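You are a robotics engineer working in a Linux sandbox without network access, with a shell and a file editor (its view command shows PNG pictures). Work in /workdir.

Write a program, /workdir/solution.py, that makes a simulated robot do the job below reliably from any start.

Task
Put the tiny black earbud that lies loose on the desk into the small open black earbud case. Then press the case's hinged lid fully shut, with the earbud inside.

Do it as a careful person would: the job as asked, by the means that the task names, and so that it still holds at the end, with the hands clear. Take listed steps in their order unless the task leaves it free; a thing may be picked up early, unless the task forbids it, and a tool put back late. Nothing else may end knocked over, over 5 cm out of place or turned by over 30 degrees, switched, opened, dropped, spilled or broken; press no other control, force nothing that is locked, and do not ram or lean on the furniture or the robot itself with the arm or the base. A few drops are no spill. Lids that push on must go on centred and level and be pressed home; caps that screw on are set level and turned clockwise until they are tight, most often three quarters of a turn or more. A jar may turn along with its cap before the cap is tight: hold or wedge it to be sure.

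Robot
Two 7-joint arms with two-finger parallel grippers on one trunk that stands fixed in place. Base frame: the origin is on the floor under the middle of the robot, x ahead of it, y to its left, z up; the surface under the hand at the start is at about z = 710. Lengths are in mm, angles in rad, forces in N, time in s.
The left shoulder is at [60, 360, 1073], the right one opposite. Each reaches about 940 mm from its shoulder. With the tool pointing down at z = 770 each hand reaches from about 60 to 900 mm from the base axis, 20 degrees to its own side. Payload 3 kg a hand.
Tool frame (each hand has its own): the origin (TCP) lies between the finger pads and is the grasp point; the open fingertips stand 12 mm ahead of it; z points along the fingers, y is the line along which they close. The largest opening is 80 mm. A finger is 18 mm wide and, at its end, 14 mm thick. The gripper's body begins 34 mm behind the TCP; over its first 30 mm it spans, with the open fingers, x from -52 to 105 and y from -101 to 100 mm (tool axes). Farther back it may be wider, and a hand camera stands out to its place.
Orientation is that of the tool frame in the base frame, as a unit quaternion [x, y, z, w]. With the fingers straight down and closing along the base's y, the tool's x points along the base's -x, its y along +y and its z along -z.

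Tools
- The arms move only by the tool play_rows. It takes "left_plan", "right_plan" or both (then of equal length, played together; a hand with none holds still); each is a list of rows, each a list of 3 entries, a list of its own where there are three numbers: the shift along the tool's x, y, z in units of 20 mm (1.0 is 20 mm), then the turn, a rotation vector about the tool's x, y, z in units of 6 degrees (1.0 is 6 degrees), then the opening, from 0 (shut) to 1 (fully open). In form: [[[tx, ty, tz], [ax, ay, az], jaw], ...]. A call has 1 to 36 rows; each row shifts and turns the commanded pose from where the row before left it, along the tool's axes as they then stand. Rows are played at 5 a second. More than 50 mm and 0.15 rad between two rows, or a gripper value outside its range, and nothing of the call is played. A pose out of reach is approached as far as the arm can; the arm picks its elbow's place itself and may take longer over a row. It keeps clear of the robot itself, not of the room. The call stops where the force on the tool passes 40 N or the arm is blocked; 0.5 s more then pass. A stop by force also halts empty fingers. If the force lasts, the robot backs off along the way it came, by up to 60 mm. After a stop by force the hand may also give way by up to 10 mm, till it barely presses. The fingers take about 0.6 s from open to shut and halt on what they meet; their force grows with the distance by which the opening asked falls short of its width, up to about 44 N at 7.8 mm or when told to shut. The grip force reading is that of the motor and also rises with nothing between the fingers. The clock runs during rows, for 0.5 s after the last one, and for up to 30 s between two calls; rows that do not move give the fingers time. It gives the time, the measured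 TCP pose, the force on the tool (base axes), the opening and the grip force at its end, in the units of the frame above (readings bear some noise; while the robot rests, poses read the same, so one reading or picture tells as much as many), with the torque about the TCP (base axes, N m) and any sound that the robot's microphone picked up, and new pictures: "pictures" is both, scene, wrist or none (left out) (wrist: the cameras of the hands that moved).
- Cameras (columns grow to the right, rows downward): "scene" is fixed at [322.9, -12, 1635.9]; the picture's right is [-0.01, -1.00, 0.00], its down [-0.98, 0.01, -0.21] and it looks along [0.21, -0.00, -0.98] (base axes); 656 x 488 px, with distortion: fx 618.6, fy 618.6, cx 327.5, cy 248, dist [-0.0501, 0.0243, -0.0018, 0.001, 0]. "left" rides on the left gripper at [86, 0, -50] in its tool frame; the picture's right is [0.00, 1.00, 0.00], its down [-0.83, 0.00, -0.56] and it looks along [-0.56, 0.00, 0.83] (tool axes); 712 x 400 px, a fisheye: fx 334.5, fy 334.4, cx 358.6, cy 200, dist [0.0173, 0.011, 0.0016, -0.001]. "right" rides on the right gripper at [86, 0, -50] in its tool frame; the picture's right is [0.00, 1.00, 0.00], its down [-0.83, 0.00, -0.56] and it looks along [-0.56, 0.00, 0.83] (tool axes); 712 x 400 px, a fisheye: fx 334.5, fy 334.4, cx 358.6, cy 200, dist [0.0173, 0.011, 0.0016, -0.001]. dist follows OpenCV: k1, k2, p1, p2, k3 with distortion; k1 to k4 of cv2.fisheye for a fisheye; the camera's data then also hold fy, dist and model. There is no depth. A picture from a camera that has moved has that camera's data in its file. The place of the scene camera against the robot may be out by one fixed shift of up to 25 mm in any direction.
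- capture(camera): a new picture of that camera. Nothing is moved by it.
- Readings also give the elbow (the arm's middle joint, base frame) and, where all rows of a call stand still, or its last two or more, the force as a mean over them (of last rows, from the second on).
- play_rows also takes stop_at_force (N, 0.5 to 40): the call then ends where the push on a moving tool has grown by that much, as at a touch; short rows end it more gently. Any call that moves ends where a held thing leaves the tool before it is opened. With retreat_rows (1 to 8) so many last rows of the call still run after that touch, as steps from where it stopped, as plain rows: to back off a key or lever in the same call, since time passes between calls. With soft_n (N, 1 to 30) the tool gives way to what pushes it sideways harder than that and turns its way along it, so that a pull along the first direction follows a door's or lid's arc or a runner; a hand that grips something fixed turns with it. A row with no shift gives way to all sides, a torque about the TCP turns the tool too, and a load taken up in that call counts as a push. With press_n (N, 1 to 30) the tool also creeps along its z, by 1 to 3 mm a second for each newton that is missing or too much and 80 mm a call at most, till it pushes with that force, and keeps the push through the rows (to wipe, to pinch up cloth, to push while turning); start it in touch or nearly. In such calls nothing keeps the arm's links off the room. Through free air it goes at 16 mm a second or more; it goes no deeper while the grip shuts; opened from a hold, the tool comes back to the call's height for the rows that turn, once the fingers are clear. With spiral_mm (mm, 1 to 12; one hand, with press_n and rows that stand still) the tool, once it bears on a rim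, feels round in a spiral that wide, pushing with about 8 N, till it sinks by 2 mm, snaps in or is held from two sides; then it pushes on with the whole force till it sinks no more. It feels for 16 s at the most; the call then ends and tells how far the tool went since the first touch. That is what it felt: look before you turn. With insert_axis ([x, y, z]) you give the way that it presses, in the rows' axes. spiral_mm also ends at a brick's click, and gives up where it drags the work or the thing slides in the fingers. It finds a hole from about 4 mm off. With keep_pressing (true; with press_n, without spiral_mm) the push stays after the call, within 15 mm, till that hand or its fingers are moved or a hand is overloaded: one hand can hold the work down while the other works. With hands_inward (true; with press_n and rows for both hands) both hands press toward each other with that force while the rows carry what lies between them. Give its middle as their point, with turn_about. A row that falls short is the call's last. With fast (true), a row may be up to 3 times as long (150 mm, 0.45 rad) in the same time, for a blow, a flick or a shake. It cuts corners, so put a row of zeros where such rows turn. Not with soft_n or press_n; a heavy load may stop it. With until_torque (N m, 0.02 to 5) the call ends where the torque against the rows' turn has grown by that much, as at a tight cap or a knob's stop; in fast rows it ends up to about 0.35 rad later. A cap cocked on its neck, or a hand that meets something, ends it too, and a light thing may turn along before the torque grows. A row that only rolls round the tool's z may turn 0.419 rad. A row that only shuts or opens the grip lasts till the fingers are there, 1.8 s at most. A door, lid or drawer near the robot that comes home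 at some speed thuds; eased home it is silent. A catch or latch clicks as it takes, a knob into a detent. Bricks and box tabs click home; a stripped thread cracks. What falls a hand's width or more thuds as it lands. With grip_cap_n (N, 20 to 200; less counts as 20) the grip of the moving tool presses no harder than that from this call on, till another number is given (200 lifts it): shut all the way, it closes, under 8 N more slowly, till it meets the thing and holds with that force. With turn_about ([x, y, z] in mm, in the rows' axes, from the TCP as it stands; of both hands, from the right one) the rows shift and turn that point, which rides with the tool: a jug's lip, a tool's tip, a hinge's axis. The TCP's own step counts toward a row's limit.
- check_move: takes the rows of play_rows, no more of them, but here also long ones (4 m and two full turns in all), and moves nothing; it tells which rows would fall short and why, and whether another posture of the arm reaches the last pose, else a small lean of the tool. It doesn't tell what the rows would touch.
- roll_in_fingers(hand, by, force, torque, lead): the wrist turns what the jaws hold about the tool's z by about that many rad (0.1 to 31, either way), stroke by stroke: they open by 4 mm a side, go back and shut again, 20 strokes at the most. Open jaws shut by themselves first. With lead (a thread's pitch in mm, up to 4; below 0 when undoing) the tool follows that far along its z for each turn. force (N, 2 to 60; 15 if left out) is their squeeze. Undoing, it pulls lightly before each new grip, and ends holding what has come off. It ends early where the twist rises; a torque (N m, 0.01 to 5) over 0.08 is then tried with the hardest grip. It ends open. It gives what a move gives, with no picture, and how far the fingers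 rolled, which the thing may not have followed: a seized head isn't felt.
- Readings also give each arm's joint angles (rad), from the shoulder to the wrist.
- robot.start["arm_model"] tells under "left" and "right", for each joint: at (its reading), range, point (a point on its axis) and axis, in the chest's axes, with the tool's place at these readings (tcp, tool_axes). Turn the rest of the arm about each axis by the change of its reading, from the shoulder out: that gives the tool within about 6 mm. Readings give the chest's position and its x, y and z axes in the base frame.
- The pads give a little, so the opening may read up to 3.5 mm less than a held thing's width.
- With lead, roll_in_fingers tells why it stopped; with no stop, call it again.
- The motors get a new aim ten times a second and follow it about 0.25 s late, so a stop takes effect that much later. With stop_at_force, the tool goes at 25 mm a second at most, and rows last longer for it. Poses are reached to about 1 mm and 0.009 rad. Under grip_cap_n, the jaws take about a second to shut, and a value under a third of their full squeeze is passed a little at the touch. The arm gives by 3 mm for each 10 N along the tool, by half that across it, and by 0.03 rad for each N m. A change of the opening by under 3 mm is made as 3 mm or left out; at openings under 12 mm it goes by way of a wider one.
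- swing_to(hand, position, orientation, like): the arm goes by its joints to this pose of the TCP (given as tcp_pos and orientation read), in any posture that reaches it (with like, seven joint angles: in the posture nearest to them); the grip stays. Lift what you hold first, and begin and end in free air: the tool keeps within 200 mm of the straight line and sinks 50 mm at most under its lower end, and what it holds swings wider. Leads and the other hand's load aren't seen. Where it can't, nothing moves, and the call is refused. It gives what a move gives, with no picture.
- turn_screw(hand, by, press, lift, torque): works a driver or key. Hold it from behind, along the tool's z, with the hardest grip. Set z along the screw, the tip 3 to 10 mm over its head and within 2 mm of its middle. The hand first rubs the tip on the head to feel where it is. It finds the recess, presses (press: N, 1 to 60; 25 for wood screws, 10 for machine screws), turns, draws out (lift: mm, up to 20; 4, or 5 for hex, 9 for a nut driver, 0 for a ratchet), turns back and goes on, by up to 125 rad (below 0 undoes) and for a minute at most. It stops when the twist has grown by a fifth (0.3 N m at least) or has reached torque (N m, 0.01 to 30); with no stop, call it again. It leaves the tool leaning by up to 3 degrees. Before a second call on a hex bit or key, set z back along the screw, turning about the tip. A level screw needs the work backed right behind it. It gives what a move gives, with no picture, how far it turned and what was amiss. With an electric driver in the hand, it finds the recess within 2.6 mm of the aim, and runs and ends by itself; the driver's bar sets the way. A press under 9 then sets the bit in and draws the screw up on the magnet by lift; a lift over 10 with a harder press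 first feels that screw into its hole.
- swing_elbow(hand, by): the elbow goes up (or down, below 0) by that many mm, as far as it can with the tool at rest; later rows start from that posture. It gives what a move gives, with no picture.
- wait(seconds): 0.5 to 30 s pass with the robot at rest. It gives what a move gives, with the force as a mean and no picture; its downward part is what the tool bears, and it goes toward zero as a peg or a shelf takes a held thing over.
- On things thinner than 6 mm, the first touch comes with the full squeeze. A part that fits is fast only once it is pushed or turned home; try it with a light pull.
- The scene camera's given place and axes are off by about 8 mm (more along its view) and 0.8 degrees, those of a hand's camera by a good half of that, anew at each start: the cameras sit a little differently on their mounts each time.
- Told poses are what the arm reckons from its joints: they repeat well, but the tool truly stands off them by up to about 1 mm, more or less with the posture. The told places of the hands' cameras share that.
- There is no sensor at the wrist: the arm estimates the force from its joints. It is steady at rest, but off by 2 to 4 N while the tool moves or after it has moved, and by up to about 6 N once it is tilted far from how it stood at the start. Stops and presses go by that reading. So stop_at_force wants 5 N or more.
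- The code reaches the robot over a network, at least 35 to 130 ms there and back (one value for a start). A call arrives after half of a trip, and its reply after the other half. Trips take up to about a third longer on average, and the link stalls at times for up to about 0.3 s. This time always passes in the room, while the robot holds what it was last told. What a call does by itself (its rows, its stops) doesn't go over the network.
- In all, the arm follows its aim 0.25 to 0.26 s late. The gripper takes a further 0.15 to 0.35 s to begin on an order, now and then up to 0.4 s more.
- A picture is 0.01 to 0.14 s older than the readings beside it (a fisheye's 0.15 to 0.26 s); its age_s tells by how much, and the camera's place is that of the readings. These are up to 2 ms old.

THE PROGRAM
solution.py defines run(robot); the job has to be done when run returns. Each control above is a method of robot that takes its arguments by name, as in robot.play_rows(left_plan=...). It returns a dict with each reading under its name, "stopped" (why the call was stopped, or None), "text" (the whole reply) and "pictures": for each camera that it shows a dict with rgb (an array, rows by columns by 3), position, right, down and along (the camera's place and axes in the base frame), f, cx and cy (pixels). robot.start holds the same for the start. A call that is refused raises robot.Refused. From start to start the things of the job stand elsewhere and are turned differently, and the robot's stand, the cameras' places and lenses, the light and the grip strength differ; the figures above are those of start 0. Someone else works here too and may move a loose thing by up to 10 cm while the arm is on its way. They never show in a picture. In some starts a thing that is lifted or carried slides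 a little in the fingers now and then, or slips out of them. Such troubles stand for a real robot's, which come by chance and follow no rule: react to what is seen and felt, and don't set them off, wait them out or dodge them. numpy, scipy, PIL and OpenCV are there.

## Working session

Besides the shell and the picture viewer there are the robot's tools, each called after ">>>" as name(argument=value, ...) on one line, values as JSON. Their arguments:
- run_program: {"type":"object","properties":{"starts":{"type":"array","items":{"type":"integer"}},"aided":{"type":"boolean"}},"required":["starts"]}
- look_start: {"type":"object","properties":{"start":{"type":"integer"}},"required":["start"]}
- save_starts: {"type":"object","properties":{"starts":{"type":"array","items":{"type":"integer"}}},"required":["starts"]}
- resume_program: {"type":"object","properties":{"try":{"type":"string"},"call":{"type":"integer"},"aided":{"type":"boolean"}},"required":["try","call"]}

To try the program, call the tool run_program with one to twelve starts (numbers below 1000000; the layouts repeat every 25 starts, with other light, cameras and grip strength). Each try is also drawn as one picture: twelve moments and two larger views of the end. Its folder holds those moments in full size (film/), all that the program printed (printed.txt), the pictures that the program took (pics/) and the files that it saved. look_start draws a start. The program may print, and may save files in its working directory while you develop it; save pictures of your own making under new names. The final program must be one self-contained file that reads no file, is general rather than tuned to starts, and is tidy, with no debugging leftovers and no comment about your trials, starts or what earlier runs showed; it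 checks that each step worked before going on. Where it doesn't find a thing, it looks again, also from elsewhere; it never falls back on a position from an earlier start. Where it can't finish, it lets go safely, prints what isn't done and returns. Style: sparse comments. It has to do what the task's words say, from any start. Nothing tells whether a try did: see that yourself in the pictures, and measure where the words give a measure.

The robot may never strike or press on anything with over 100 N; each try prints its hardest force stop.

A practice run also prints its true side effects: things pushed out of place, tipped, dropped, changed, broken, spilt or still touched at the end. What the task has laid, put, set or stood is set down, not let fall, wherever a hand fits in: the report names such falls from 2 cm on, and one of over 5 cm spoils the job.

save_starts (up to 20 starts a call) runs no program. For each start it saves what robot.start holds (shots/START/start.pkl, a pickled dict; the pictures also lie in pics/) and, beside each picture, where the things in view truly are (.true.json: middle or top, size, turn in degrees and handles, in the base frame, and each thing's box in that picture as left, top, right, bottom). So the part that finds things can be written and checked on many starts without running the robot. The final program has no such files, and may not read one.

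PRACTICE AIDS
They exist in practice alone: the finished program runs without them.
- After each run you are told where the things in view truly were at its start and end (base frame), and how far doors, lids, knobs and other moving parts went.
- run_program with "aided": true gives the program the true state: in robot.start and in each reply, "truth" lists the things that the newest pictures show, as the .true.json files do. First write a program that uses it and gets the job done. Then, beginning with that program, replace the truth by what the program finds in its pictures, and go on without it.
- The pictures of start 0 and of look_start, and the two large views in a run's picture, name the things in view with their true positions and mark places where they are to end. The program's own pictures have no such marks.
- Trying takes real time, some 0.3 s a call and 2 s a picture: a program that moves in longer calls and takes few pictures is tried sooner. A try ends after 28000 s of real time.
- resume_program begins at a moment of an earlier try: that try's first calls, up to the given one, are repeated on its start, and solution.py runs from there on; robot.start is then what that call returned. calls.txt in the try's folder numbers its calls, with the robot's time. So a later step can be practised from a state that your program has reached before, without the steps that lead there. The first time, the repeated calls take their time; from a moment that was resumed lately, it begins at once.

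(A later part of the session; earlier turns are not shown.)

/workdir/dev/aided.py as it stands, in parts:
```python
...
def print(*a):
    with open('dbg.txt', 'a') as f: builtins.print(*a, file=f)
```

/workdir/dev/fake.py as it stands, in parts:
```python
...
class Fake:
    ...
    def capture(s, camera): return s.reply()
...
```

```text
truly, parts that move: earbud case lid turns from 0 (shut) to 100 (open) degrees: 100 at the start, -0 to 100 on the way, -0 at the end; microphone arm turns from -50 (shut) to 15 (open) degrees: 0 at the start, 0 to 0 on the way, 0 at the end; microphone mute button slides from 0 (shut) to 2 (open) mm: -0 at the start, -0 to -0 on the way, -0 at the end; microphone forearm turns from -40 (shut) to 60 (open) degrees: -0 at the start, -0 to -0 on the way, -0 at the end; microphone turns from -10 (shut) to 45 (open) degrees: -0 at the start, -0 to -0 on the way, -0 at the end; left ctrl key slides from 0 (shut) to 3 (open) mm: -0 at the start, -0 to -0 on the way, -0 at the end; left shift key slides from 0 (shut) to 3 (open) mm: -0 at the start, -0 to -0 on the way, -0 at the end; caps key slides from 0 (shut) to 3 (open) mm: -0 at the start, -0 to -0 on the way, -0 at the end
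Trying again: the case is not seen where it was.
Done: the earbud is in the case and the lid is shut.

start 314: the program ran to its end; ended at 280 s after 104 calls; force stops 0; side effects: none; picture: runs/038_start314/film.png
truly, at the start (base frame, mm): earbud middle [202.0, -49.0, 716.0], turned -121.0 degrees; earbud case middle [415.0, -12.0, 720.0], turned -49.0 degrees; earbud case lid middle [436.0, 6.0, 747.0], turned to 100.0 degrees (shut 0.0, open 100.0); brown phone middle [557.0, -209.0, 828.0], turned 1.0 degrees; lantern dial middle [722.0, 149.0, 848.0], turned to 120.0 degrees (shut 0.0, open 180.0); lantern handle middle [722.0, 149.0, 836.0], turned to 0.0 degrees (shut -80.0, open 80.0); esc key middle [401.0, -343.0, 734.0], slid to -0.0 (shut 0.0, open 3.0); small monitor middle [578.0, -468.0, 846.0], turned to -0.0 degrees (shut 0.0, open 20.0); function one key middle [401.0, -362.0, 734.0], slid to -0.0 (shut 0.0, open 3.0); tick key middle [382.0, -343.0, 733.0], slid to -0.0 (shut 0.0, open 3.0); one key middle [382.0, -362.0, 733.0], slid to -0.0 (shut 0.0, open 3.0); function two key middle [401.0, -381.0, 734.0], slid to -0.0 (shut 0.0, open 3.0); tab key middle [363.0, -348.0, 732.0], slid to -0.0 (shut 0.0, open 3.0); two key middle [382.0, -381.0, 733.0], slid to -0.0 (shut 0.0, open 3.0); function three key middle [401.0, -400.0, 734.0], slid to -0.0 (shut 0.0, open 3.0); q key middle [363.0, -372.0, 732.0], slid to -0.0 (shut 0.0, open 3.0)
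truly, at the end (base frame, mm): earbud case middle [399.0, -14.0, 720.0], turned -50.0 degrees; earbud case lid middle [399.0, -14.0, 736.0], turned to -0.0 degrees (shut 0.0, open 100.0); small monitor middle [578.0, -468.0, 846.0], turned to -0.0 degrees (shut 0.0, open 20.0); wide monitor middle [695.0, -474.0, 1135.0], turned to 0.0 degrees (shut -5.0, open 5.0); microphone forearm middle [406.0, 190.0, 884.0], turned to -0.0 degrees (shut -40.0, open 60.0); headset middle [400.0, 335.0, 801.0], turned -90.0 degrees; function five key middle [401.0, -438.0, 734.0], slid to -0.0 (shut 0.0, open 3.0); function six key middle [401.0, -457.0, 734.0], slid to -0.0 (shut 0.0, open 3.0); function four key middle [401.0, -419.0, 734.0], slid to -0.0 (shut 0.0, open 3.0); five key middle [382.0, -438.0, 733.0], slid to -0.0 (shut 0.0, open 3.0); six key middle [382.0, -457.0, 733.0], slid to -0.0 (shut 0.0, open 3.0); four key middle [382.0, -419.0, 733.0], slid to -0.0 (shut 0.0, open 3.0); function seven key middle [401.0, -476.0, 734.0], slid to -0.0 (shut 0.0, open 3.0); function three key middle [401.0, -400.0, 734.0], slid to -0.0 (shut 0.0, open 3.0); seven key middle [382.0, -476.0, 733.0], slid to -0.0 (shut 0.0, open 3.0); t key middle [363.0, -448.0, 732.0], slid to -0.0 (shut 0.0, open 3.0)
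truly, parts that move: earbud case lid turns from 0 (shut) to 100 (open) degrees: 100 at the start, -0 to 100 on the way, -0 at the end; lantern dial turns from 0 (shut) to 180 (open) degrees: 120 at the start, 120 to 120 on the way, 120 at the end; lantern handle turns from -80 (shut) to 80 (open) degrees: 0 at the start, 0 to 0 on the way, 0 at the end; esc key slides from 0 (shut) to 3 (open) mm: -0 at the start, -0 to -0 on the way, -0 at the end; small monitor turns from 0 (shut) to 20 (open) degrees: -0 at the start, -0 to -0 on the way, -0 at the end; function one key slides from 0 (shut) to 3 (open) mm: -0 at the start, -0 to -0 on the way, -0 at the end; tick key slides from 0 (shut) to 3 (open) mm: -0 at the start, -0 to -0 on the way, -0 at the end; one key slides from 0 (shut) to 3 (open) mm: -0 at the start, -0 to -0 on the way, -0 at the end
Done: the earbud is in the case and the lid is shut.

start 321: the program ran to its end; ended at 193 s after 73 calls; force stops 0; side effects: none; picture: runs/038_start321/film.png
truly, at the start (base frame, mm): earbud middle [363.0, -70.0, 716.0], turned 152.0 degrees; earbud case middle [487.0, 107.0, 720.0], turned -45.0 degrees; earbud case lid middle [506.0, 126.0, 747.0], turned to 100.0 degrees (shut 0.0, open 100.0); microphone forearm middle [456.0, 240.0, 884.0], turned to -0.0 degrees (shut -40.0, open 60.0); lantern dial middle [772.0, 199.0, 848.0], turned to 120.0 degrees (shut 0.0, open 180.0); lantern handle middle [772.0, 199.0, 836.0], turned to 0.0 degrees (shut -80.0, open 80.0); headset middle [450.0, 385.0, 801.0], turned -90.0 degrees; brown phone middle [607.0, -159.0, 828.0], turned 1.0 degrees; table lantern middle [772.0, 199.0, 777.0], turned -98.0 degrees; microphone arm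 middle [385.0, 246.0, 813.0], turned to 0.0 degrees (shut -50.0, open 15.0); steel tumbler middle [561.0, 6.0, 796.0], turned -90.0 degrees; microphone mute button middle [371.0, 140.0, 893.0], slid to -0.0 (shut 0.0, open 2.0); microphone middle [364.0, 124.0, 860.0], turned to -0.0 degrees (shut -10.0, open 45.0); esc key middle [451.0, -294.0, 734.0], slid to -0.0 (shut 0.0, open 3.0); tick key middle [432.0, -294.0, 733.0], slid to -0.0 (shut 0.0, open 3.0); tab key middle [413.0, -298.0, 732.0], slid to -0.0 (shut 0.0, open 3.0)
truly, at the end (base frame, mm): earbud case middle [504.0, 113.0, 720.0], turned -61.0 degrees; earbud case lid middle [504.0, 113.0, 736.0], turned to -0.0 degrees (shut 0.0, open 100.0); microphone forearm middle [456.0, 240.0, 884.0], turned to -0.0 degrees (shut -40.0, open 60.0); headset middle [450.0, 385.0, 801.0], turned -90.0 degrees; microphone arm middle [385.0, 246.0, 813.0], turned to 0.0 degrees (shut -50.0, open 15.0); small monitor middle [628.0, -418.0, 846.0], turned to -0.0 degrees (shut 0.0, open 20.0); u key middle [413.0, -436.0, 732.0], slid to -0.0 (shut 0.0, open 3.0); j key middle [394.0, -441.0, 731.0], slid to -0.0 (shut 0.0, open 3.0); i key middle [413.0, -455.0, 732.0], slid to -0.0 (shut 0.0, open 3.0); h key middle [394.0, -422.0, 731.0], slid to -0.0 (shut 0.0, open 3.0); y key middle [413.0, -417.0, 732.0], slid to -0.0 (shut 0.0, open 3.0); k key middle [394.0, -460.0, 731.0], slid to -0.0 (shut 0.0, open 3.0); eight key middle [432.0, -446.0, 733.0], slid to -0.0 (shut 0.0, open 3.0); seven key middle [432.0, -427.0, 733.0], slid to -0.0 (shut 0.0, open 3.0); n key middle [375.0, -431.0, 730.0], slid to -0.0 (shut 0.0, open 3.0); o key middle [413.0, -474.0, 732.0], slid to -0.0 (shut 0.0, open 3.0)
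truly, parts that move: earbud case lid turns from 0 (shut) to 100 (open) degrees: 100 at the start, -0 to 100 on the way, -0 at the end; microphone forearm turns from -40 (shut) to 60 (open) degrees: -0 at the start, -0 to -0 on the way, -0 at the end; lantern dial turns from 0 (shut) to 180 (open) degrees: 120 at the start, 120 to 120 on the way, 120 at the end; lantern handle turns from -80 (shut) to 80 (open) degrees: 0 at the start, 0 to 0 on the way, 0 at the end; microphone arm turns from -50 (shut) to 15 (open) degrees: 0 at the start, 0 to 0 on the way, 0 at the end; microphone mute button slides from 0 (shut) to 2 (open) mm: -0 at the start, -0 to -0 on the way, -0 at the end; microphone turns from -10 (shut) to 45 (open) degrees: -0 at the start, -0 to -0 on the way, -0 at the end; esc key slides from 0 (shut) to 3 (open) mm: -0 at the start, -0 to -0 on the way, -0 at the end
Done: the earbud is in the case and the lid is shut.

start 323: the program ran to its end; ended at 136 s after 56 calls; force stops 0; side effects: none; picture: runs/038_start323/film.png
truly, at the start (base frame, mm): earbud middle [582.0, 105.0, 716.0], turned -162.0 degrees; earbud case middle [503.0, 17.0, 720.0], turned -82.0 degrees; earbud case lid middle [530.0, 21.0, 747.0], turned to 100.0 degrees (shut 0.0, open 100.0); microphone mute button middle [571.0, 141.0, 893.0], slid to -0.0 (shut 0.0, open 2.0); microphone middle [564.0, 124.0, 860.0], turned to -0.0 degrees (shut -10.0, open 45.0); microphone forearm middle [656.0, 240.0, 884.0], turned to -0.0 degrees (shut -40.0, open 60.0); microphone arm middle [585.0, 246.0, 813.0], turned to 0.0 degrees (shut -50.0, open 15.0); brown phone middle [807.0, -159.0, 828.0], turned 1.0 degrees; tick key middle [632.0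, -293.0, 733.0], slid to -0.0 (shut 0.0, open 3.0); tab key middle [613.0, -298.0, 732.0], slid to -0.0 (shut 0.0, open 3.0); caps key middle [594.0, -301.0, 731.0], slid to -0.0 (shut 0.0, open 3.0); left ctrl key middle [556.0, -296.0, 729.0], slid to -0.0 (shut 0.0, open 3.0); esc key middle [651.0, -293.0, 734.0], slid to -0.0 (shut 0.0, open 3.0); left shift key middle [575.0, -305.0, 730.0], slid to -0.0 (shut 0.0, open 3.0); one key middle [632.0, -312.0, 733.0], slid to -0.0 (shut 0.0, open 3.0); steel tumbler middle [761.0, 6.0, 796.0], turned -90.0 degrees
truly, at the end (base frame, mm): earbud middle [520.0, 19.0, 720.0], turned 20.0 degrees; earbud case middle [515.0, 16.0, 720.0], turned -70.0 degrees; earbud case lid middle [515.0, 16.0, 736.0], turned to -0.0 degrees (shut 0.0, open 100.0); aluminium wrist rest middle [493.0, -440.0, 722.0], turned -90.0 degrees; microphone arm middle [585.0, 246.0, 813.0], turned to 0.0 degrees (shut -50.0, open 15.0); microphone forearm middle [656.0, 240.0, 884.0], turned to -0.0 degrees (shut -40.0, open 60.0); space key middle [556.0, -415.0, 729.0], slid to -0.0 (shut 0.0, open 3.0); right alt key middle [556.0, -483.0, 729.0], slid to -0.0 (shut 0.0, open 3.0); fn key middle [556.0, -502.0, 729.0], slid to -0.0 (shut 0.0, open 3.0); n key middle [575.0, -431.0, 730.0], slid to -0.0 (shut 0.0, open 3.0); m key middle [575.0, -450.0, 730.0], slid to -0.0 (shut 0.0, open 3.0); microphone mute button middle [571.0, 141.0, 893.0], slid to -0.0 (shut 0.0, open 2.0); b key middle [575.0, -412.0, 730.0], slid to -0.0 (shut 0.0, open 3.0); right ctrl key middle [556.0, -521.0, 729.0], slid to -0.0 (shut 0.0, open 3.0); comma key middle [575.0, -469.0, 730.0], slid to -0.0 (shut 0.0, open 3.0); v key middle [575.0, -393.0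, 730.0], slid to -0.0 (shut 0.0, open 3.0)
truly, parts that move: earbud case lid turns from 0 (shut) to 100 (open) degrees: 100 at the start, -0 to 100 on the way, -0 at the end; microphone mute button slides from 0 (shut) to 2 (open) mm: -0 at the start, -0 to -0 on the way, -0 at the end; microphone turns from -10 (shut) to 45 (open) degrees: -0 at the start, -0 to -0 on the way, -0 at the end; microphone forearm turns from -40 (shut) to 60 (open) degrees: -0 at the start, -0 to -0 on the way, -0 at the end; microphone arm turns from -50 (shut) to 15 (open) degrees: 0 at the start, 0 to 0 on the way, 0 at the end; tick key slides from 0 (shut) to 3 (open) mm: -0 at the start, -0 to -0 on the way, -0 at the end; tab key slides from 0 (shut) to 3 (open) mm: -0 at the start, -0 to -0 on the way, -0 at the end; caps key slides from 0 (shut) to 3 (open) mm: -0 at the start, -0 to -0 on the way, -0 at the end
Done: the earbud is in the case and the lid is shut.

start 308: the program ran to its end; ended at 213 s after 80 calls; force stops 0; side effects: none; picture: runs/038_start308/film.png
truly, at the start (base frame, mm): earbud middle [696.0, -9.0, 716.0], turned -33.0 degrees; earbud case middle [595.0, 70.0, 720.0], turned 139.0 degrees; earbud case lid middle [577.0, 49.0, 747.0], turned to 100.0 degrees (shut 0.0, open 100.0); microphone mute button middle [621.0, 140.0, 893.0], slid to -0.0 (shut 0.0, open 2.0); microphone middle [614.0, 124.0, 860.0], turned to -0.0 degrees (shut -10.0, open 45.0); microphone forearm middle [706.0, 240.0, 884.0], turned to -0.0 degrees (shut -40.0, open 60.0); left ctrl key middle [606.0, -296.0, 729.0], slid to -0.0 (shut 0.0, open 3.0); left shift key middle [625.0, -306.0, 730.0], slid to -0.0 (shut 0.0, open 3.0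); microphone arm middle [635.0, 246.0, 813.0], turned to 0.0 degrees (shut -50.0, open 15.0); sys key middle [606.0, -320.0, 729.0], slid to -0.0 (shut 0.0, open 3.0); caps key middle [644.0, -301.0, 731.0], slid to -0.0 (shut 0.0, open 3.0); tab key middle [663.0, -298.0, 732.0], slid to -0.0 (shut 0.0, open 3.0); left alt key middle [606.0, -343.0, 729.0], slid to -0.0 (shut 0.0, open 3.0); z key middle [625.0, -336.0, 730.0], slid to -0.0 (shut 0.0, open 3.0); a key middle [644.0, -327.0, 731.0], slid to -0.0 (shut 0.0, open 3.0); tick key middle [682.0, -294.0, 733.0], slid to -0.0 (shut 0.0, open 3.0)
truly, at the end (base frame, mm): earbud case middle [621.0, 43.0, 720.0], turned 118.0 degrees; earbud case lid middle [621.0, 43.0, 736.0], turned to -0.0 degrees (shut 0.0, open 100.0); aluminium wrist rest middle [543.0, -440.0, 722.0], turned -90.0 degrees; microphone arm middle [635.0, 246.0, 813.0], turned to 0.0 degrees (shut -50.0, open 15.0); space key middle [606.0, -415.0, 729.0], slid to -0.0 (shut 0.0, open 3.0); right alt key middle [606.0, -484.0, 729.0], slid to -0.0 (shut 0.0, open 3.0); fn key middle [606.0, -503.0, 729.0], slid to -0.0 (shut 0.0, open 3.0); right ctrl key middle [606.0, -522.0, 729.0], slid to -0.0 (shut 0.0, open 3.0); microphone mute button middle [621.0, 140.0, 893.0], slid to -0.0 (shut 0.0, open 2.0); microphone forearm middle [706.0, 240.0, 884.0], turned to -0.0 degrees (shut -40.0, open 60.0); n key middle [625.0, -431.0, 730.0], slid to -0.0 (shut 0.0, open 3.0); m key middle [625.0, -450.0, 730.0], slid to -0.0 (shut 0.0, open 3.0); b key middle [625.0, -412.0, 730.0], slid to -0.0 (shut 0.0, open 3.0); comma key middle [625.0, -469.0, 730.0], slid to -0.0 (shut 0.0, open 3.0); left alt key middle [606.0, -343.0, 729.0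], slid to -0.0 (shut 0.0, open 3.0); v key middle [625.0, -393.0, 730.0], slid to -0.0 (shut 0.0, open 3.0)
truly, parts that move: earbud case lid turns from 0 (shut) to 100 (open) degrees: 100 at the start, -0 to 100 on the way, -0 at the end; microphone mute button slides from 0 (shut) to 2 (open) mm: -0 at the start, -0 to -0 on the way, -0 at the end; microphone turns from -10 (shut) to 45 (open) degrees: -0 at the start, -0 to -0 on the way, -0 at the end; microphone forearm turns from -40 (shut) to 60 (open) degrees: -0 at the start, -0 to -0 on the way, -0 at the end; left ctrl key slides from 0 (shut) to 3 (open) mm: -0 at the start, -0 to -0 on the way, -0 at the end; left shift key slides from 0 (shut) to 3 (open) mm: -0 at the start, -0 to -0 on the way, -0 at the end; microphone arm turns from -50 (shut) to 15 (open) degrees: 0 at the start, 0 to 0 on the way, 0 at the end; sys key slides from 0 (shut) to 3 (open) mm: -0 at the start, -0 to -0 on the way, -0 at the end
Done: the earbud is in the case and the lid is shut.

start 311: the program ran to its end; ended at 223 s after 78 calls; force stops 0; side effects: none; picture: runs/038_start311/film.png
truly, at the start (base frame, mm): earbud middle [605.0, -28.0, 716.0], turned -177.0 degrees; earbud case middle [525.0, 127.0, 720.0], turned -171.0 degrees; earbud case lid middle [529.0, 100.0, 747.0], turned to 100.0 degrees (shut 0.0, open 100.0); microphone forearm middle [656.0, 240.0, 884.0], turned to -0.0 degrees (shut -40.0, open 60.0); microphone mute button middle [571.0, 140.0, 893.0], slid to -0.0 (shut 0.0, open 2.0); microphone arm middle [585.0, 246.0, 813.0], turned to 0.0 degrees (shut -50.0, open 15.0); microphone middle [564.0, 124.0, 860.0], turned to -0.0 degrees (shut -10.0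, open 45.0); brown phone middle [807.0, -159.0, 828.0], turned 1.0 degrees; left ctrl key middle [556.0, -296.0, 729.0], slid to -0.0 (shut 0.0, open 3.0); tab key middle [613.0, -298.0, 732.0], slid to -0.0 (shut 0.0, open 3.0); tick key middle [632.0, -294.0, 733.0], slid to -0.0 (shut 0.0, open 3.0); caps key middle [594.0, -301.0, 731.0], slid to -0.0 (shut 0.0, open 3.0); headset middle [650.0, 385.0, 801.0], turned -90.0 degrees; left shift key middle [575.0, -305.0, 730.0], slid to -0.0 (shut 0.0, open 3.0); esc key middle [651.0, -294.0, 734.0], slid to -0.0 (shut 0.0, open 3.0); one key middle [632.0, -313.0, 733.0], slid to -0.0 (shut 0.0, open 3.0)
truly, at the end (base frame, mm): earbud case middle [492.0, 113.0, 720.0], turned -163.0 degrees; earbud case lid middle [492.0, 113.0, 736.0], turned to -0.0 degrees (shut 0.0, open 100.0); aluminium wrist rest middle [493.0, -440.0, 722.0], turned -90.0 degrees; microphone arm middle [585.0, 246.0, 813.0], turned to 0.0 degrees (shut -50.0, open 15.0); microphone forearm middle [656.0, 240.0, 884.0], turned to -0.0 degrees (shut -40.0, open 60.0); space key middle [556.0, -415.0, 729.0], slid to -0.0 (shut 0.0, open 3.0); right alt key middle [556.0, -484.0, 729.0], slid to -0.0 (shut 0.0, open 3.0); fn key middle [556.0, -503.0, 729.0], slid to -0.0 (shut 0.0, open 3.0); microphone mute button middle [571.0, 140.0, 893.0], slid to -0.0 (shut 0.0, open 2.0); n key middle [575.0, -431.0, 730.0], slid to -0.0 (shut 0.0, open 3.0); m key middle [575.0, -450.0, 730.0], slid to -0.0 (shut 0.0, open 3.0); b key middle [575.0, -412.0, 730.0], slid to -0.0 (shut 0.0, open 3.0); right ctrl key middle [556.0, -522.0, 729.0], slid to -0.0 (shut 0.0, open 3.0); comma key middle [575.0, -469.0, 730.0], slid to -0.0 (shut 0.0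, open 3.0); v key middle [575.0, -393.0, 730.0], slid to -0.0 (shut 0.0, open 3.0); dot key middle [575.0, -488.0, 730.0], slid to -0.0 (shut 0.0, open 3.0)
truly, parts that move: earbud case lid turns from 0 (shut) to 100 (open) degrees: 100 at the start, -0 to 100 on the way, -0 at the end; microphone forearm turns from -40 (shut) to 60 (open) degrees: -0 at the start, -0 to -0 on the way, -0 at the end; microphone mute button slides from 0 (shut) to 2 (open) mm: -0 at the start, -0 to -0 on the way, -0 at the end; microphone arm turns from -50 (shut) to 15 (open) degrees: 0 at the start, 0 to 0 on the way, 0 at the end; microphone turns from -10 (shut) to 45 (open) degrees: -0 at the start, -0 to -0 on the way, -0 at the end; left ctrl key slides from 0 (shut) to 3 (open) mm: -0 at the start, -0 to -0 on the way, -0 at the end; tab key slides from 0 (shut) to 3 (open) mm: -0 at the start, -0 to -0 on the way, -0 at the end; tick key slides from 0 (shut) to 3 (open) mm: -0 at the start, -0 to -0 on the way, -0 at the end
Done: the earbud is in the case and the lid is shut.

start 301: the program ran to its end; ended at 293 s after 142 calls; force stops 0; side effects: earbud case was pushed out of place; picture: runs/038_start301/film.png
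truly, at the start (base frame, mm): earbud middle [608.0, -72.0, 716.0], turned 69.0 degrees; earbud case middle [518.0, 112.0, 720.0], turned 79.0 degrees; earbud case lid middle [491.0, 117.0, 747.0], turned to 100.0 degrees (shut 0.0, open 100.0); microphone forearm middle [656.0, 240.0, 884.0], turned to -0.0 degrees (shut -40.0, open 60.0); microphone arm middle [585.0, 246.0, 813.0], turned to 0.0 degrees (shut -50.0, open 15.0); headset middle [650.0, 385.0, 801.0], turned -90.0 degrees; microphone mute button middle [571.0, 140.0, 893.0], slid to -0.0 (shut 0.0, open 2.0); microphone middle [564.0, 124.0, 860.0], turned to -0.0 degrees (shut -10.0, open 45.0); brown phone middle [807.0, -159.0, 828.0], turned 1.0 degrees; left ctrl key middle [556.0, -296.0, 729.0], slid to -0.0 (shut 0.0, open 3.0); caps key middle [594.0, -301.0, 731.0], slid to -0.0 (shut 0.0, open 3.0); left shift key middle [575.0, -305.0, 730.0], slid to -0.0 (shut 0.0, open 3.0); tab key middle [613.0, -298.0, 732.0], slid to -0.0 (shut 0.0, open 3.0); tick key middle [632.0, -294.0, 733.0], slid to -0.0 (shut 0.0, open 3.0); steel tumbler middle [761.0, 6.0, 796.0], turned -90.0 degrees; esc key middle [651.0, -294.0, 734.0], slid to -0.0 (shut 0.0, open 3.0)
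truly, at the end (base frame, mm): earbud case middle [495.0, 18.0, 720.0], turned 69.0 degrees; earbud case lid middle [493.0, 19.0, 739.0], turned to 9.6 degrees (shut 0.0, open 100.0); aluminium wrist rest middle [493.0, -440.0, 722.0], turned -90.0 degrees; microphone arm middle [585.0, 246.0, 813.0], turned to 0.0 degrees (shut -50.0, open 15.0); microphone forearm middle [656.0, 240.0, 884.0], turned to -0.0 degrees (shut -40.0, open 60.0); space key middle [556.0, -415.0, 729.0], slid to -0.0 (shut 0.0, open 3.0); right alt key middle [556.0, -484.0, 729.0], slid to -0.0 (shut 0.0, open 3.0); fn key middle [556.0, -503.0, 729.0], slid to -0.0 (shut 0.0, open 3.0); n key middle [575.0, -431.0, 730.0], slid to -0.0 (shut 0.0, open 3.0); m key middle [575.0, -450.0, 730.0], slid to -0.0 (shut 0.0, open 3.0); b key middle [575.0, -412.0, 730.0], slid to -0.0 (shut 0.0, open 3.0); right ctrl key middle [556.0, -522.0, 729.0], slid to -0.0 (shut 0.0, open 3.0); comma key middle [575.0, -469.0, 730.0], slid to -0.0 (shut 0.0, open 3.0); microphone mute button middle [571.0, 140.0, 893.0], slid to -0.0 (shut 0.0, open 2.0); v key middle [575.0, -393.0, 730.0], slid to -0.0 (shut 0.0, open 3.0); dot key middle [575.0, -488.0, 730.0], slid to -0.0 (shut 0.0, open 3.0)
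truly, parts that move: earbud case lid turns from 0 (shut) to 100 (open) degrees: 100 at the start, 2.9 to 100 on the way, 9.6 at the end; microphone forearm turns from -40 (shut) to 60 (open) degrees: -0 at the start, -0 to -0 on the way, -0 at the end; microphone arm turns from -50 (shut) to 15 (open) degrees: 0 at the start, 0 to 0 on the way, 0 at the end; microphone mute button slides from 0 (shut) to 2 (open) mm: -0 at the start, -0 to -0 on the way, -0 at the end; microphone turns from -10 (shut) to 45 (open) degrees: -0 at the start, -0 to -0 on the way, -0 at the end; left ctrl key slides from 0 (shut) to 3 (open) mm: -0 at the start, -0 to -0 on the way, -0 at the end; caps key slides from 0 (shut) to 3 (open) mm: -0 at the start, -0 to -0 on the way, -0 at the end; left shift key slides from 0 (shut) to 3 (open) mm: -0 at the start, -0 to -0 on the way, -0 at the end
Trying again: the finger did not meet the lid.
Trying again: the lid does not stay down.
Trying again: the lid does not stay down.
Trying again: the lid does not stay down.
Trying again: the lid does not stay down.
Not done: the lid is not shut; the case is out of its place.

start 319: the program ran to its end; ended at 214 s after 88 calls; force stops 0; side effects: none; picture: runs/038_start319/film.png
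truly, at the start (base frame, mm): earbud middle [363.0, 107.0, 716.0], turned -58.0 degrees; earbud case middle [448.0, 143.0, 720.0], turned 89.0 degrees; earbud case lid middle [421.0, 144.0, 747.0], turned to 100.0 degrees (shut 0.0, open 100.0); microphone forearm middle [456.0, 340.0, 884.0], turned to -0.0 degrees (shut -40.0, open 60.0); microphone arm middle [385.0, 346.0, 813.0], turned to 0.0 degrees (shut -50.0, open 15.0); microphone mute button middle [371.0, 240.0, 893.0], slid to -0.0 (shut 0.0, open 2.0); brown phone middle [607.0, -59.0, 828.0], turned 1.0 degrees; microphone middle [364.0, 224.0, 860.0], turned to -0.0 degrees (shut -10.0, open 45.0); headset middle [450.0, 485.0, 801.0], turned -90.0 degrees; steel tumbler middle [561.0, 106.0, 796.0], turned -90.0 degrees; esc key middle [451.0, -194.0, 734.0], slid to -0.0 (shut 0.0, open 3.0); tick key middle [432.0, -194.0, 733.0], slid to -0.0 (shut 0.0, open 3.0); function one key middle [451.0, -213.0, 734.0], slid to -0.0 (shut 0.0, open 3.0); tab key middle [413.0, -198.0, 732.0], slid to -0.0 (shut 0.0, open 3.0); one key middle [432.0, -213.0, 733.0], slid to -0.0 (shut 0.0, open 3.0); caps key middle [394.0, -201.0, 731.0], slid to -0.0 (shut 0.0, open 3.0)
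truly, at the end (base frame, mm): earbud middle [441.0, 159.0, 720.0], turned 79.0 degrees; earbud case middle [446.0, 143.0, 720.0], turned 87.0 degrees; earbud case lid middle [446.0, 143.0, 736.0], turned to -0.0 degrees (shut 0.0, open 100.0); microphone forearm middle [456.0, 340.0, 884.0], turned to -0.0 degrees (shut -40.0, open 60.0); microphone mute button middle [371.0, 240.0, 893.0], slid to -0.0 (shut 0.0, open 2.0); microphone arm middle [385.0, 346.0, 813.0], turned to 0.0 degrees (shut -50.0, open 15.0); microphone middle [364.0, 224.0, 860.0], turned to -0.0 degrees (shut -10.0, open 45.0); headset middle [450.0, 485.0, 801.0], turned -90.0 degrees; del key middle [451.0, -479.0, 739.0], slid to -0.0 (shut 0.0, open 3.0); close bracket key middle [413.0, -431.0, 732.0], slid to -0.0 (shut 0.0, open 3.0); backslash key middle [413.0, -455.0, 732.0], slid to -0.0 (shut 0.0, open 3.0); enter key middle [394.0, -448.0, 731.0], slid to -0.0 (shut 0.0, open 3.0); back key middle [432.0, -450.0, 733.0], slid to -0.0 (shut 0.0, open 3.0); open bracket key middle [413.0, -412.0, 732.0], slid to -0.0 (shut 0.0, open 3.0); quote key middle [394.0, -417.0, 731.0], slid to -0.0 (shut 0.0, open 3.0); equals key middle [432.0, -422.0, 733.0], slid to -0.0 (shut 0.0, open 3.0)
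truly, parts that move: earbud case lid turns from 0 (shut) to 100 (open) degrees: 100 at the start, -0 to 100 on the way, -0 at the end; microphone forearm turns from -40 (shut) to 60 (open) degrees: -0 at the start, -0 to -0 on the way, -0 at the end; microphone arm turns from -50 (shut) to 15 (open) degrees: 0 at the start, 0 to 0 on the way, 0 at the end; microphone mute button slides from 0 (shut) to 2 (open) mm: -0 at the start, -0 to -0 on the way, -0 at the end; microphone turns from -10 (shut) to 45 (open) degrees: -0 at the start, -0 to -0 on the way, -0 at the end; esc key slides from 0 (shut) to 3 (open) mm: -0 at the start, -0 to -0 on the way, -0 at the end; tick key slides from 0 (shut) to 3 (open) mm: -0 at the start, -0 to -0 on the way, -0 at the end; function one key slides from 0 (shut) to 3 (open) mm: -0 at the start, -0 to -0 on the way, -0 at the end
Trying again: the earbud is not seen where it was.
Done: the earbud is in the case and the lid is shut.

start 309: the program ran to its end; ended at 123 s after 54 calls; force stops 0; side effects: none; picture: runs/038_start309/film.png
truly, at the start (base frame, mm): earbud middle [567.0, 13.0, 716.0], turned -142.0 degrees; earbud case middle [473.0, 2.0, 720.0], turned 171.0 degrees; earbud case lid middle [469.0, -25.0, 747.0], turned to 100.0 degrees (shut 0.0, open 100.0); microphone forearm middle [556.0, 240.0, 884.0], turned to -0.0 degrees (shut -40.0, open 60.0); microphone mute button middle [471.0, 140.0, 893.0], slid to -0.0 (shut 0.0, open 2.0); microphone arm middle [485.0, 246.0, 813.0], turned to 0.0 degrees (shut -50.0, open 15.0); brown phone middle [707.0, -159.0, 828.0], turned 1.0 degrees; microphone middle [464.0, 124.0, 860.0], turned to -0.0 degrees (shut -10.0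, open 45.0); small monitor middle [728.0, -418.0, 846.0], turned to -0.0 degrees (shut 0.0, open 20.0); headset middle [550.0, 385.0, 801.0], turned -90.0 degrees; esc key middle [551.0, -294.0, 734.0], slid to -0.0 (shut 0.0, open 3.0); function one key middle [551.0, -313.0, 734.0], slid to -0.0 (shut 0.0, open 3.0); tick key middle [532.0, -294.0, 733.0], slid to -0.0 (shut 0.0, open 3.0); one key middle [532.0, -313.0, 733.0], slid to -0.0 (shut 0.0, open 3.0); function two key middle [551.0, -332.0, 734.0], slid to -0.0 (shut 0.0, open 3.0); tab key middle [513.0, -298.0, 732.0], slid to -0.0 (shut 0.0, open 3.0)
truly, at the end (base frame, mm): earbud middle [470.0, -9.0, 720.0], turned -96.0 degrees; earbud case middle [472.0, -3.0, 720.0], turned 174.0 degrees; earbud case lid middle [472.0, -3.0, 736.0], turned to -0.0 degrees (shut 0.0, open 100.0); microphone forearm middle [556.0, 240.0, 884.0], turned to -0.0 degrees (shut -40.0, open 60.0); microphone arm middle [485.0, 246.0, 813.0], turned to 0.0 degrees (shut -50.0, open 15.0); headset middle [550.0, 385.0, 801.0], turned -90.0 degrees; space key middle [456.0, -415.0, 729.0], slid to -0.0 (shut 0.0, open 3.0); aluminium wrist rest middle [393.0, -440.0, 722.0], turned -90.0 degrees; right alt key middle [456.0, -484.0, 729.0], slid to -0.0 (shut 0.0, open 3.0); n key middle [475.0, -431.0, 730.0], slid to -0.0 (shut 0.0, open 3.0); m key middle [475.0, -450.0, 730.0], slid to -0.0 (shut 0.0, open 3.0); b key middle [475.0, -412.0, 730.0], slid to -0.0 (shut 0.0, open 3.0); comma key middle [475.0, -469.0, 730.0], slid to -0.0 (shut 0.0, open 3.0); fn key middle [456.0, -503.0, 729.0], slid to -0.0 (shut 0.0, open 3.0); microphone mute button middle [471.0, 140.0, 893.0], slid to -0.0 (shut 0.0, open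 2.0); v key middle [475.0, -393.0, 730.0], slid to -0.0 (shut 0.0, open 3.0)
truly, parts that move: earbud case lid turns from 0 (shut) to 100 (open) degrees: 100 at the start, -0 to 100 on the way, -0 at the end; microphone forearm turns from -40 (shut) to 60 (open) degrees: -0 at the start, -0 to -0 on the way, -0 at the end; microphone mute button slides from 0 (shut) to 2 (open) mm: -0 at the start, -0 to -0 on the way, -0 at the end; microphone arm turns from -50 (shut) to 15 (open) degrees: 0 at the start, 0 to 0 on the way, 0 at the end; microphone turns from -10 (shut) to 45 (open) degrees: -0 at the start, -0 to -0 on the way, -0 at the end; small monitor turns from 0 (shut) to 20 (open) degrees: -0 at the start, -0 to -0 on the way, -0 at the end; esc key slides from 0 (shut) to 3 (open) mm: -0 at the start, -0 to -0 on the way, -0 at the end; function one key slides from 0 (shut) to 3 (open) mm: -0 at the start, -0 to -0 on the way, -0 at the end
Done: the earbud is in the case and the lid is shut.
```

```bash
cd /workdir; cat dev/mont.py; cat dev/inside.py; ls runs/038_start305/pics | grep png | tr '\n' ' '; echo; ls runs/038_start301/pics | grep png | tr '\n' ' '; echo; cut -c1-170 runs/038_start301/calls.txt | sed -n 20,95p
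```

```text
"""Montage of a run's wrist pictures: python dev/mont.py RUN first last cols"""
import sys,glob,cv2,numpy as np,os
d=f'/workdir/runs/{sys.argv[1]}'; a,b,c=map(int,sys.argv[2:5])
fs=[f for f in sorted(glob.glob(d+'/pics/*.png')) if a<=int(os.path.basename(f)[:3])<=b and 'scene' not in f]
ims=[]
for f in fs:
    im=cv2.imread(f)[40:360,170:550].copy(); im=(255*(im/255)**.7).astype(np.uint8); cv2.putText(im,os.path.basename(f)[:5],(4,18),0,.6,(0,0,255),2); ims.append(im)
ims+=[0*ims[0]]*(-len(ims)%c)
cv2.imwrite('/workdir/dev_a.png',np.vstack([np.hstack(ims[i:i+c]) for i in range(0,len(ims),c)]))
"""For each run: the two wrist pictures round the first lid stroke, and the last. python dev/inside.py 030"""
import sys,glob,cv2,numpy as np,os
ims=[]
for d in sorted(glob.glob(f'/workdir/runs/{sys.argv[1]}_*')):
    fs=[f for f in sorted(glob.glob(d+'/pics/*.png')) if 'scene' not in f and int(os.path.basename(f)[:3])]
    n=np.array([int(os.path.basename(f)[:3]) for f in fs]); k=int(np.argmax(np.diff(n)))
    for f in fs[k-1],fs[-1]:
        im=cv2.imread(f)[130:270,285:435].copy(); im=(255*(im/255)**.55).astype(np.uint8); im=cv2.resize(im,None,fx=1.4,fy=1.4,interpolation=cv2.INTER_CUBIC)
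        cv2.putText(im,d.split('start')[-1]+' '+os.path.basename(f)[:3],(4,16),0,.5,(0,0,255),1); ims.append(im)
c=8; ims+=[0*ims[0]]*(-len(ims)%c)
cv2.imwrite('/workdir/dev_a.png',np.vstack([np.hstack(ims[i:i+c]) for i in range(0,len(ims),c)]))
000_left.png 000_right.png 000_scene.png 006_right.png 010_right.png 014_right.png 020_left.png 023_left.png 027_left.png 034_left.png 043_left.png 050_right.png 057_right.png 061_right.png 068_right.png 074_left.png 081_left.png 089_left.png 093_left.png 100_left.png 103_left.png 111_left.png 115_left.png 118_left.png 133_left.png 136_left.png 151_left.png 154_left.png 161_left.png 165_left.png 171_left.png 174_left.png 181_left.png 184_left.png 191_left.png 194_left.png 200_left.png 206_left.png 211_left.png 
000_left.png 000_right.png 000_scene.png 006_right.png 010_right.png 014_right.png 020_left.png 024_left.png 029_left.png 037_left.png 041_left.png 048_left.png 052_left.png 060_left.png 064_left.png 078_left.png 082_left.png 098_left.png 101_left.png 108_left.png 112_left.png 118_left.png 122_left.png 129_left.png 132_left.png 139_left.png 142_left.png 149_left.png 154_left.png 160_left.png 165_left.png 
20 76.5 s play_rows
21 77.6 s wait
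22 77.7 s capture
23 78.9 s play_rows
24 80.5 s play_rows
25 84.9 s play_rows
26 86.9 s play_rows
27 88.0 s wait
28 88.2 s capture
29 95.2 s play_rows
30 96.3 s wait
31 96.4 s capture
32 97.5 s play_rows
33 99.7 s play_rows
34 104.3 s play_rows
35 106.0 s play_rows
36 107.1 s wait
37 107.2 s capture
38 112.3 s play_rows
39 113.5 s wait
40 113.6 s capture
41 114.8 s play_rows
42 116.0 s play_rows
43 118.1 s play_rows
44 119.3 s play_rows
45 121.5 s play_rows
46 122.6 s wait
47 122.7 s capture
48 129.6 s play_rows
49 130.8 s wait
50 130.9 s capture
51 132.0 s play_rows
52 134.1 s play_rows
53 135.9 s play_rows
54 137.4 s play_rows
55 138.8 s play_rows
56 140.2 s play_rows
57 141.7 s play_rows
58 148.7 s play_rows
59 149.9 s play_rows
60 152.5 s play_rows
61 153.7 s wait
62 153.8 s capture
63 158.6 s play_rows
64 159.7 s wait
65 159.8 s capture
66 161.0 s play_rows
67 163.0 s play_rows
68 164.9 s play_rows
69 166.3 s play_rows
70 167.8 s play_rows
71 169.2 s play_rows
72 170.6 s play_rows
73 172.1 s play_rows
74 173.5 s play_rows
75 174.7 s wait
76 176.1 s play_rows
77 178.3 s play_rows
78 179.4 s wait
79 179.5 s capture
80 184.6 s play_rows
81 185.9 s wait
82 186.0 s capture
83 187.2 s play_rows
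84 194.4 s play_rows
85 196.1 s play_rows
86 198.0 s play_rows
87 199.1 s wait
88 199.2 s capture
89 203.6 s play_rows
90 204.7 s wait
91 204.8 s capture
92 205.9 s play_rows
93 210.0 s play_rows
94 211.3 s play_rows
95 213.9 s play_rows
```

```bash
cd /workdir; python dev/mont.py 038_start301 37 122 4; cp dev_a.png dev_b.png; python dev/mont.py 038_start305 74 165 4
```

```text
(no output)
```

View /workdir/dev_b.png

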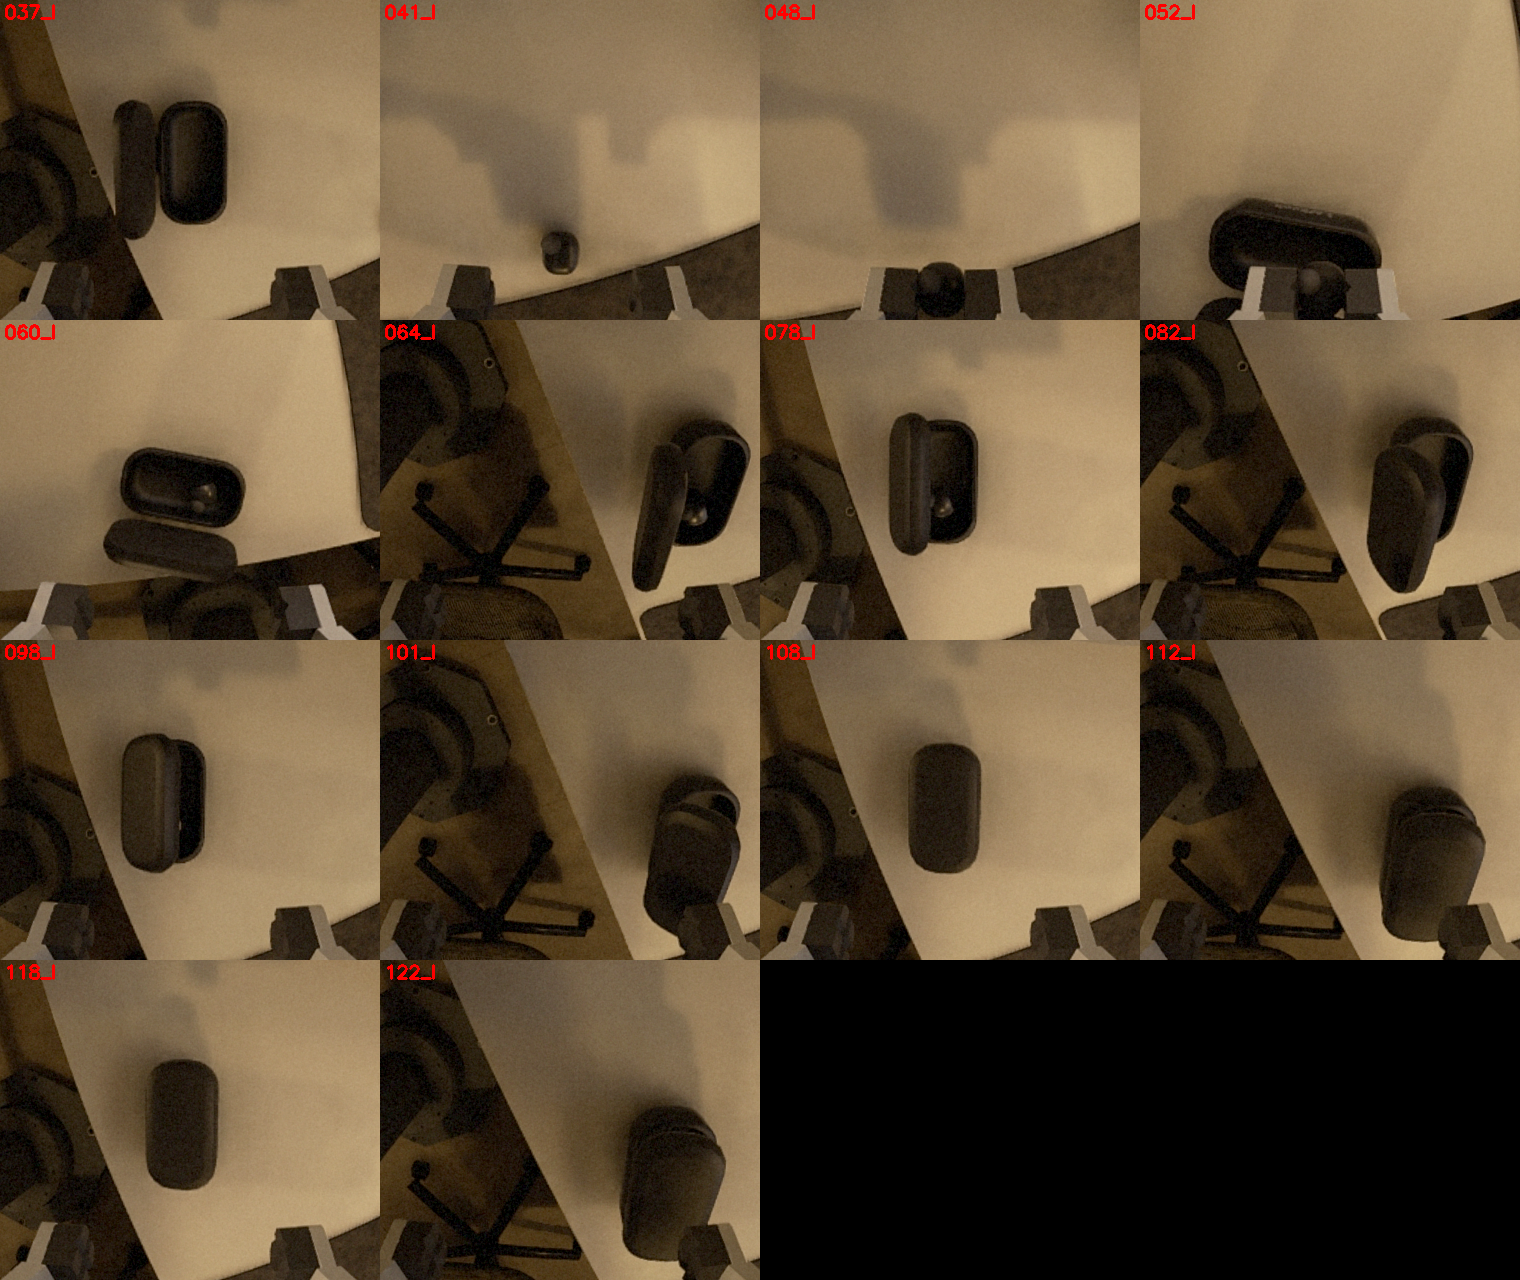

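View /workdir/dev_a.png

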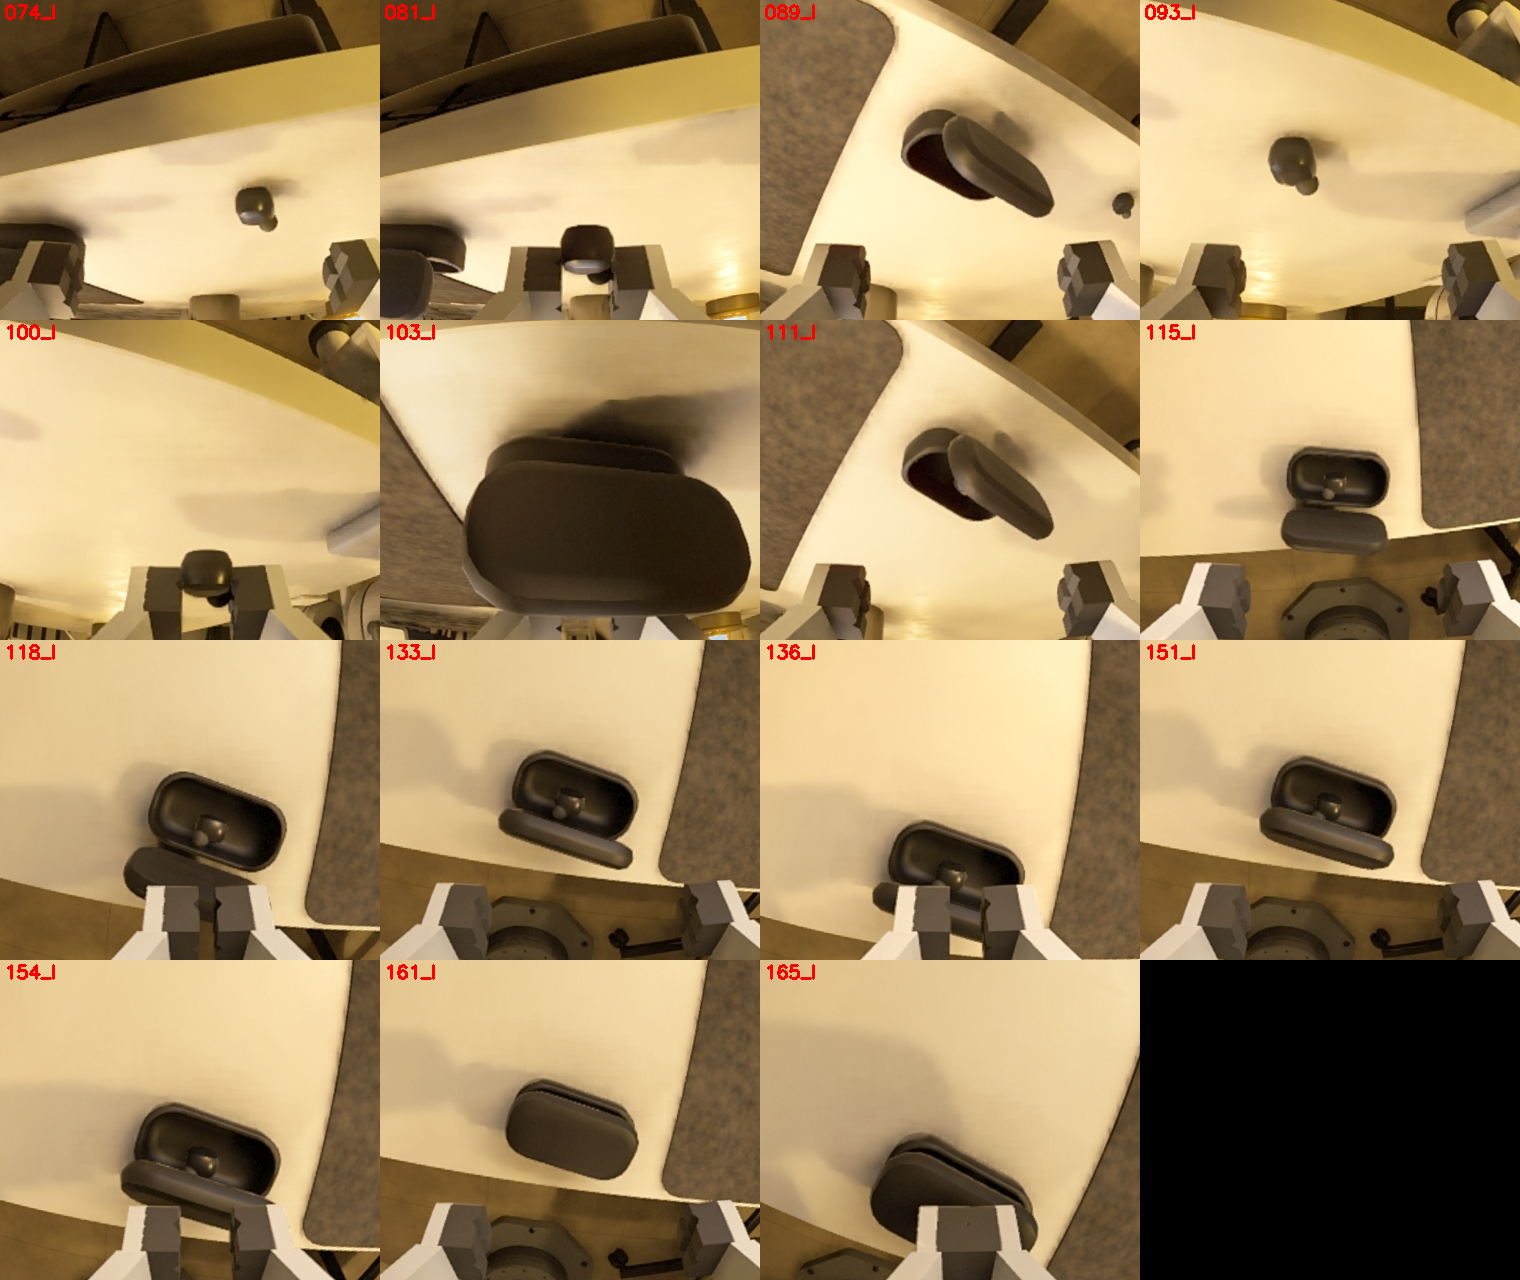

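```bash
cd /workdir; cp solution.py solution_final_v3.py; grep -n capture runs/038_start305/calls.txt | tr '\n' ';'; cat > solution.py <<'E'
def run(robot):
    for cam in ('left','scene'):
        for t in robot.capture(camera=cam)['truth']:
            if 'earbud' in t['name']: print(cam,t)
E
```

```text
5:5 8.9 s capture;8:8 16.6 s capture;11:11 21.5 s capture;15:15 57.0 s capture;18:18 60.4 s capture;21:21 68.1 s capture;27:27 79.7 s capture;34:34 92.9 s capture;39:39 118.4 s capture;45:45 126.9 s capture;48:48 138.4 s capture;54:54 146.6 s capture;58:58 166.5 s capture;64:64 178.1 s capture;71:71 192.7 s capture;74:74 201.7 s capture;80:80 212.2 s capture;83:83 218.8 s capture;90:90 229.9 s capture;93:93 241.3 s capture;96:96 246.1 s capture;109:109 269.3 s capture;112:112 274.3 s capture;126:126 292.6 s capture;129:129 297.5 s capture;135:135 310.6 s capture;138:138 316.4 s capture;144:144 325.6 s capture;147:147 330.2 s capture;153:153 338.9 s capture;156:156 346.3 s capture;162:162 356.6 s capture;165:165 362.3 s capture;171:171 372.6 s capture;176:176 378.1 s capture;181:181 383.6 s capture;
```

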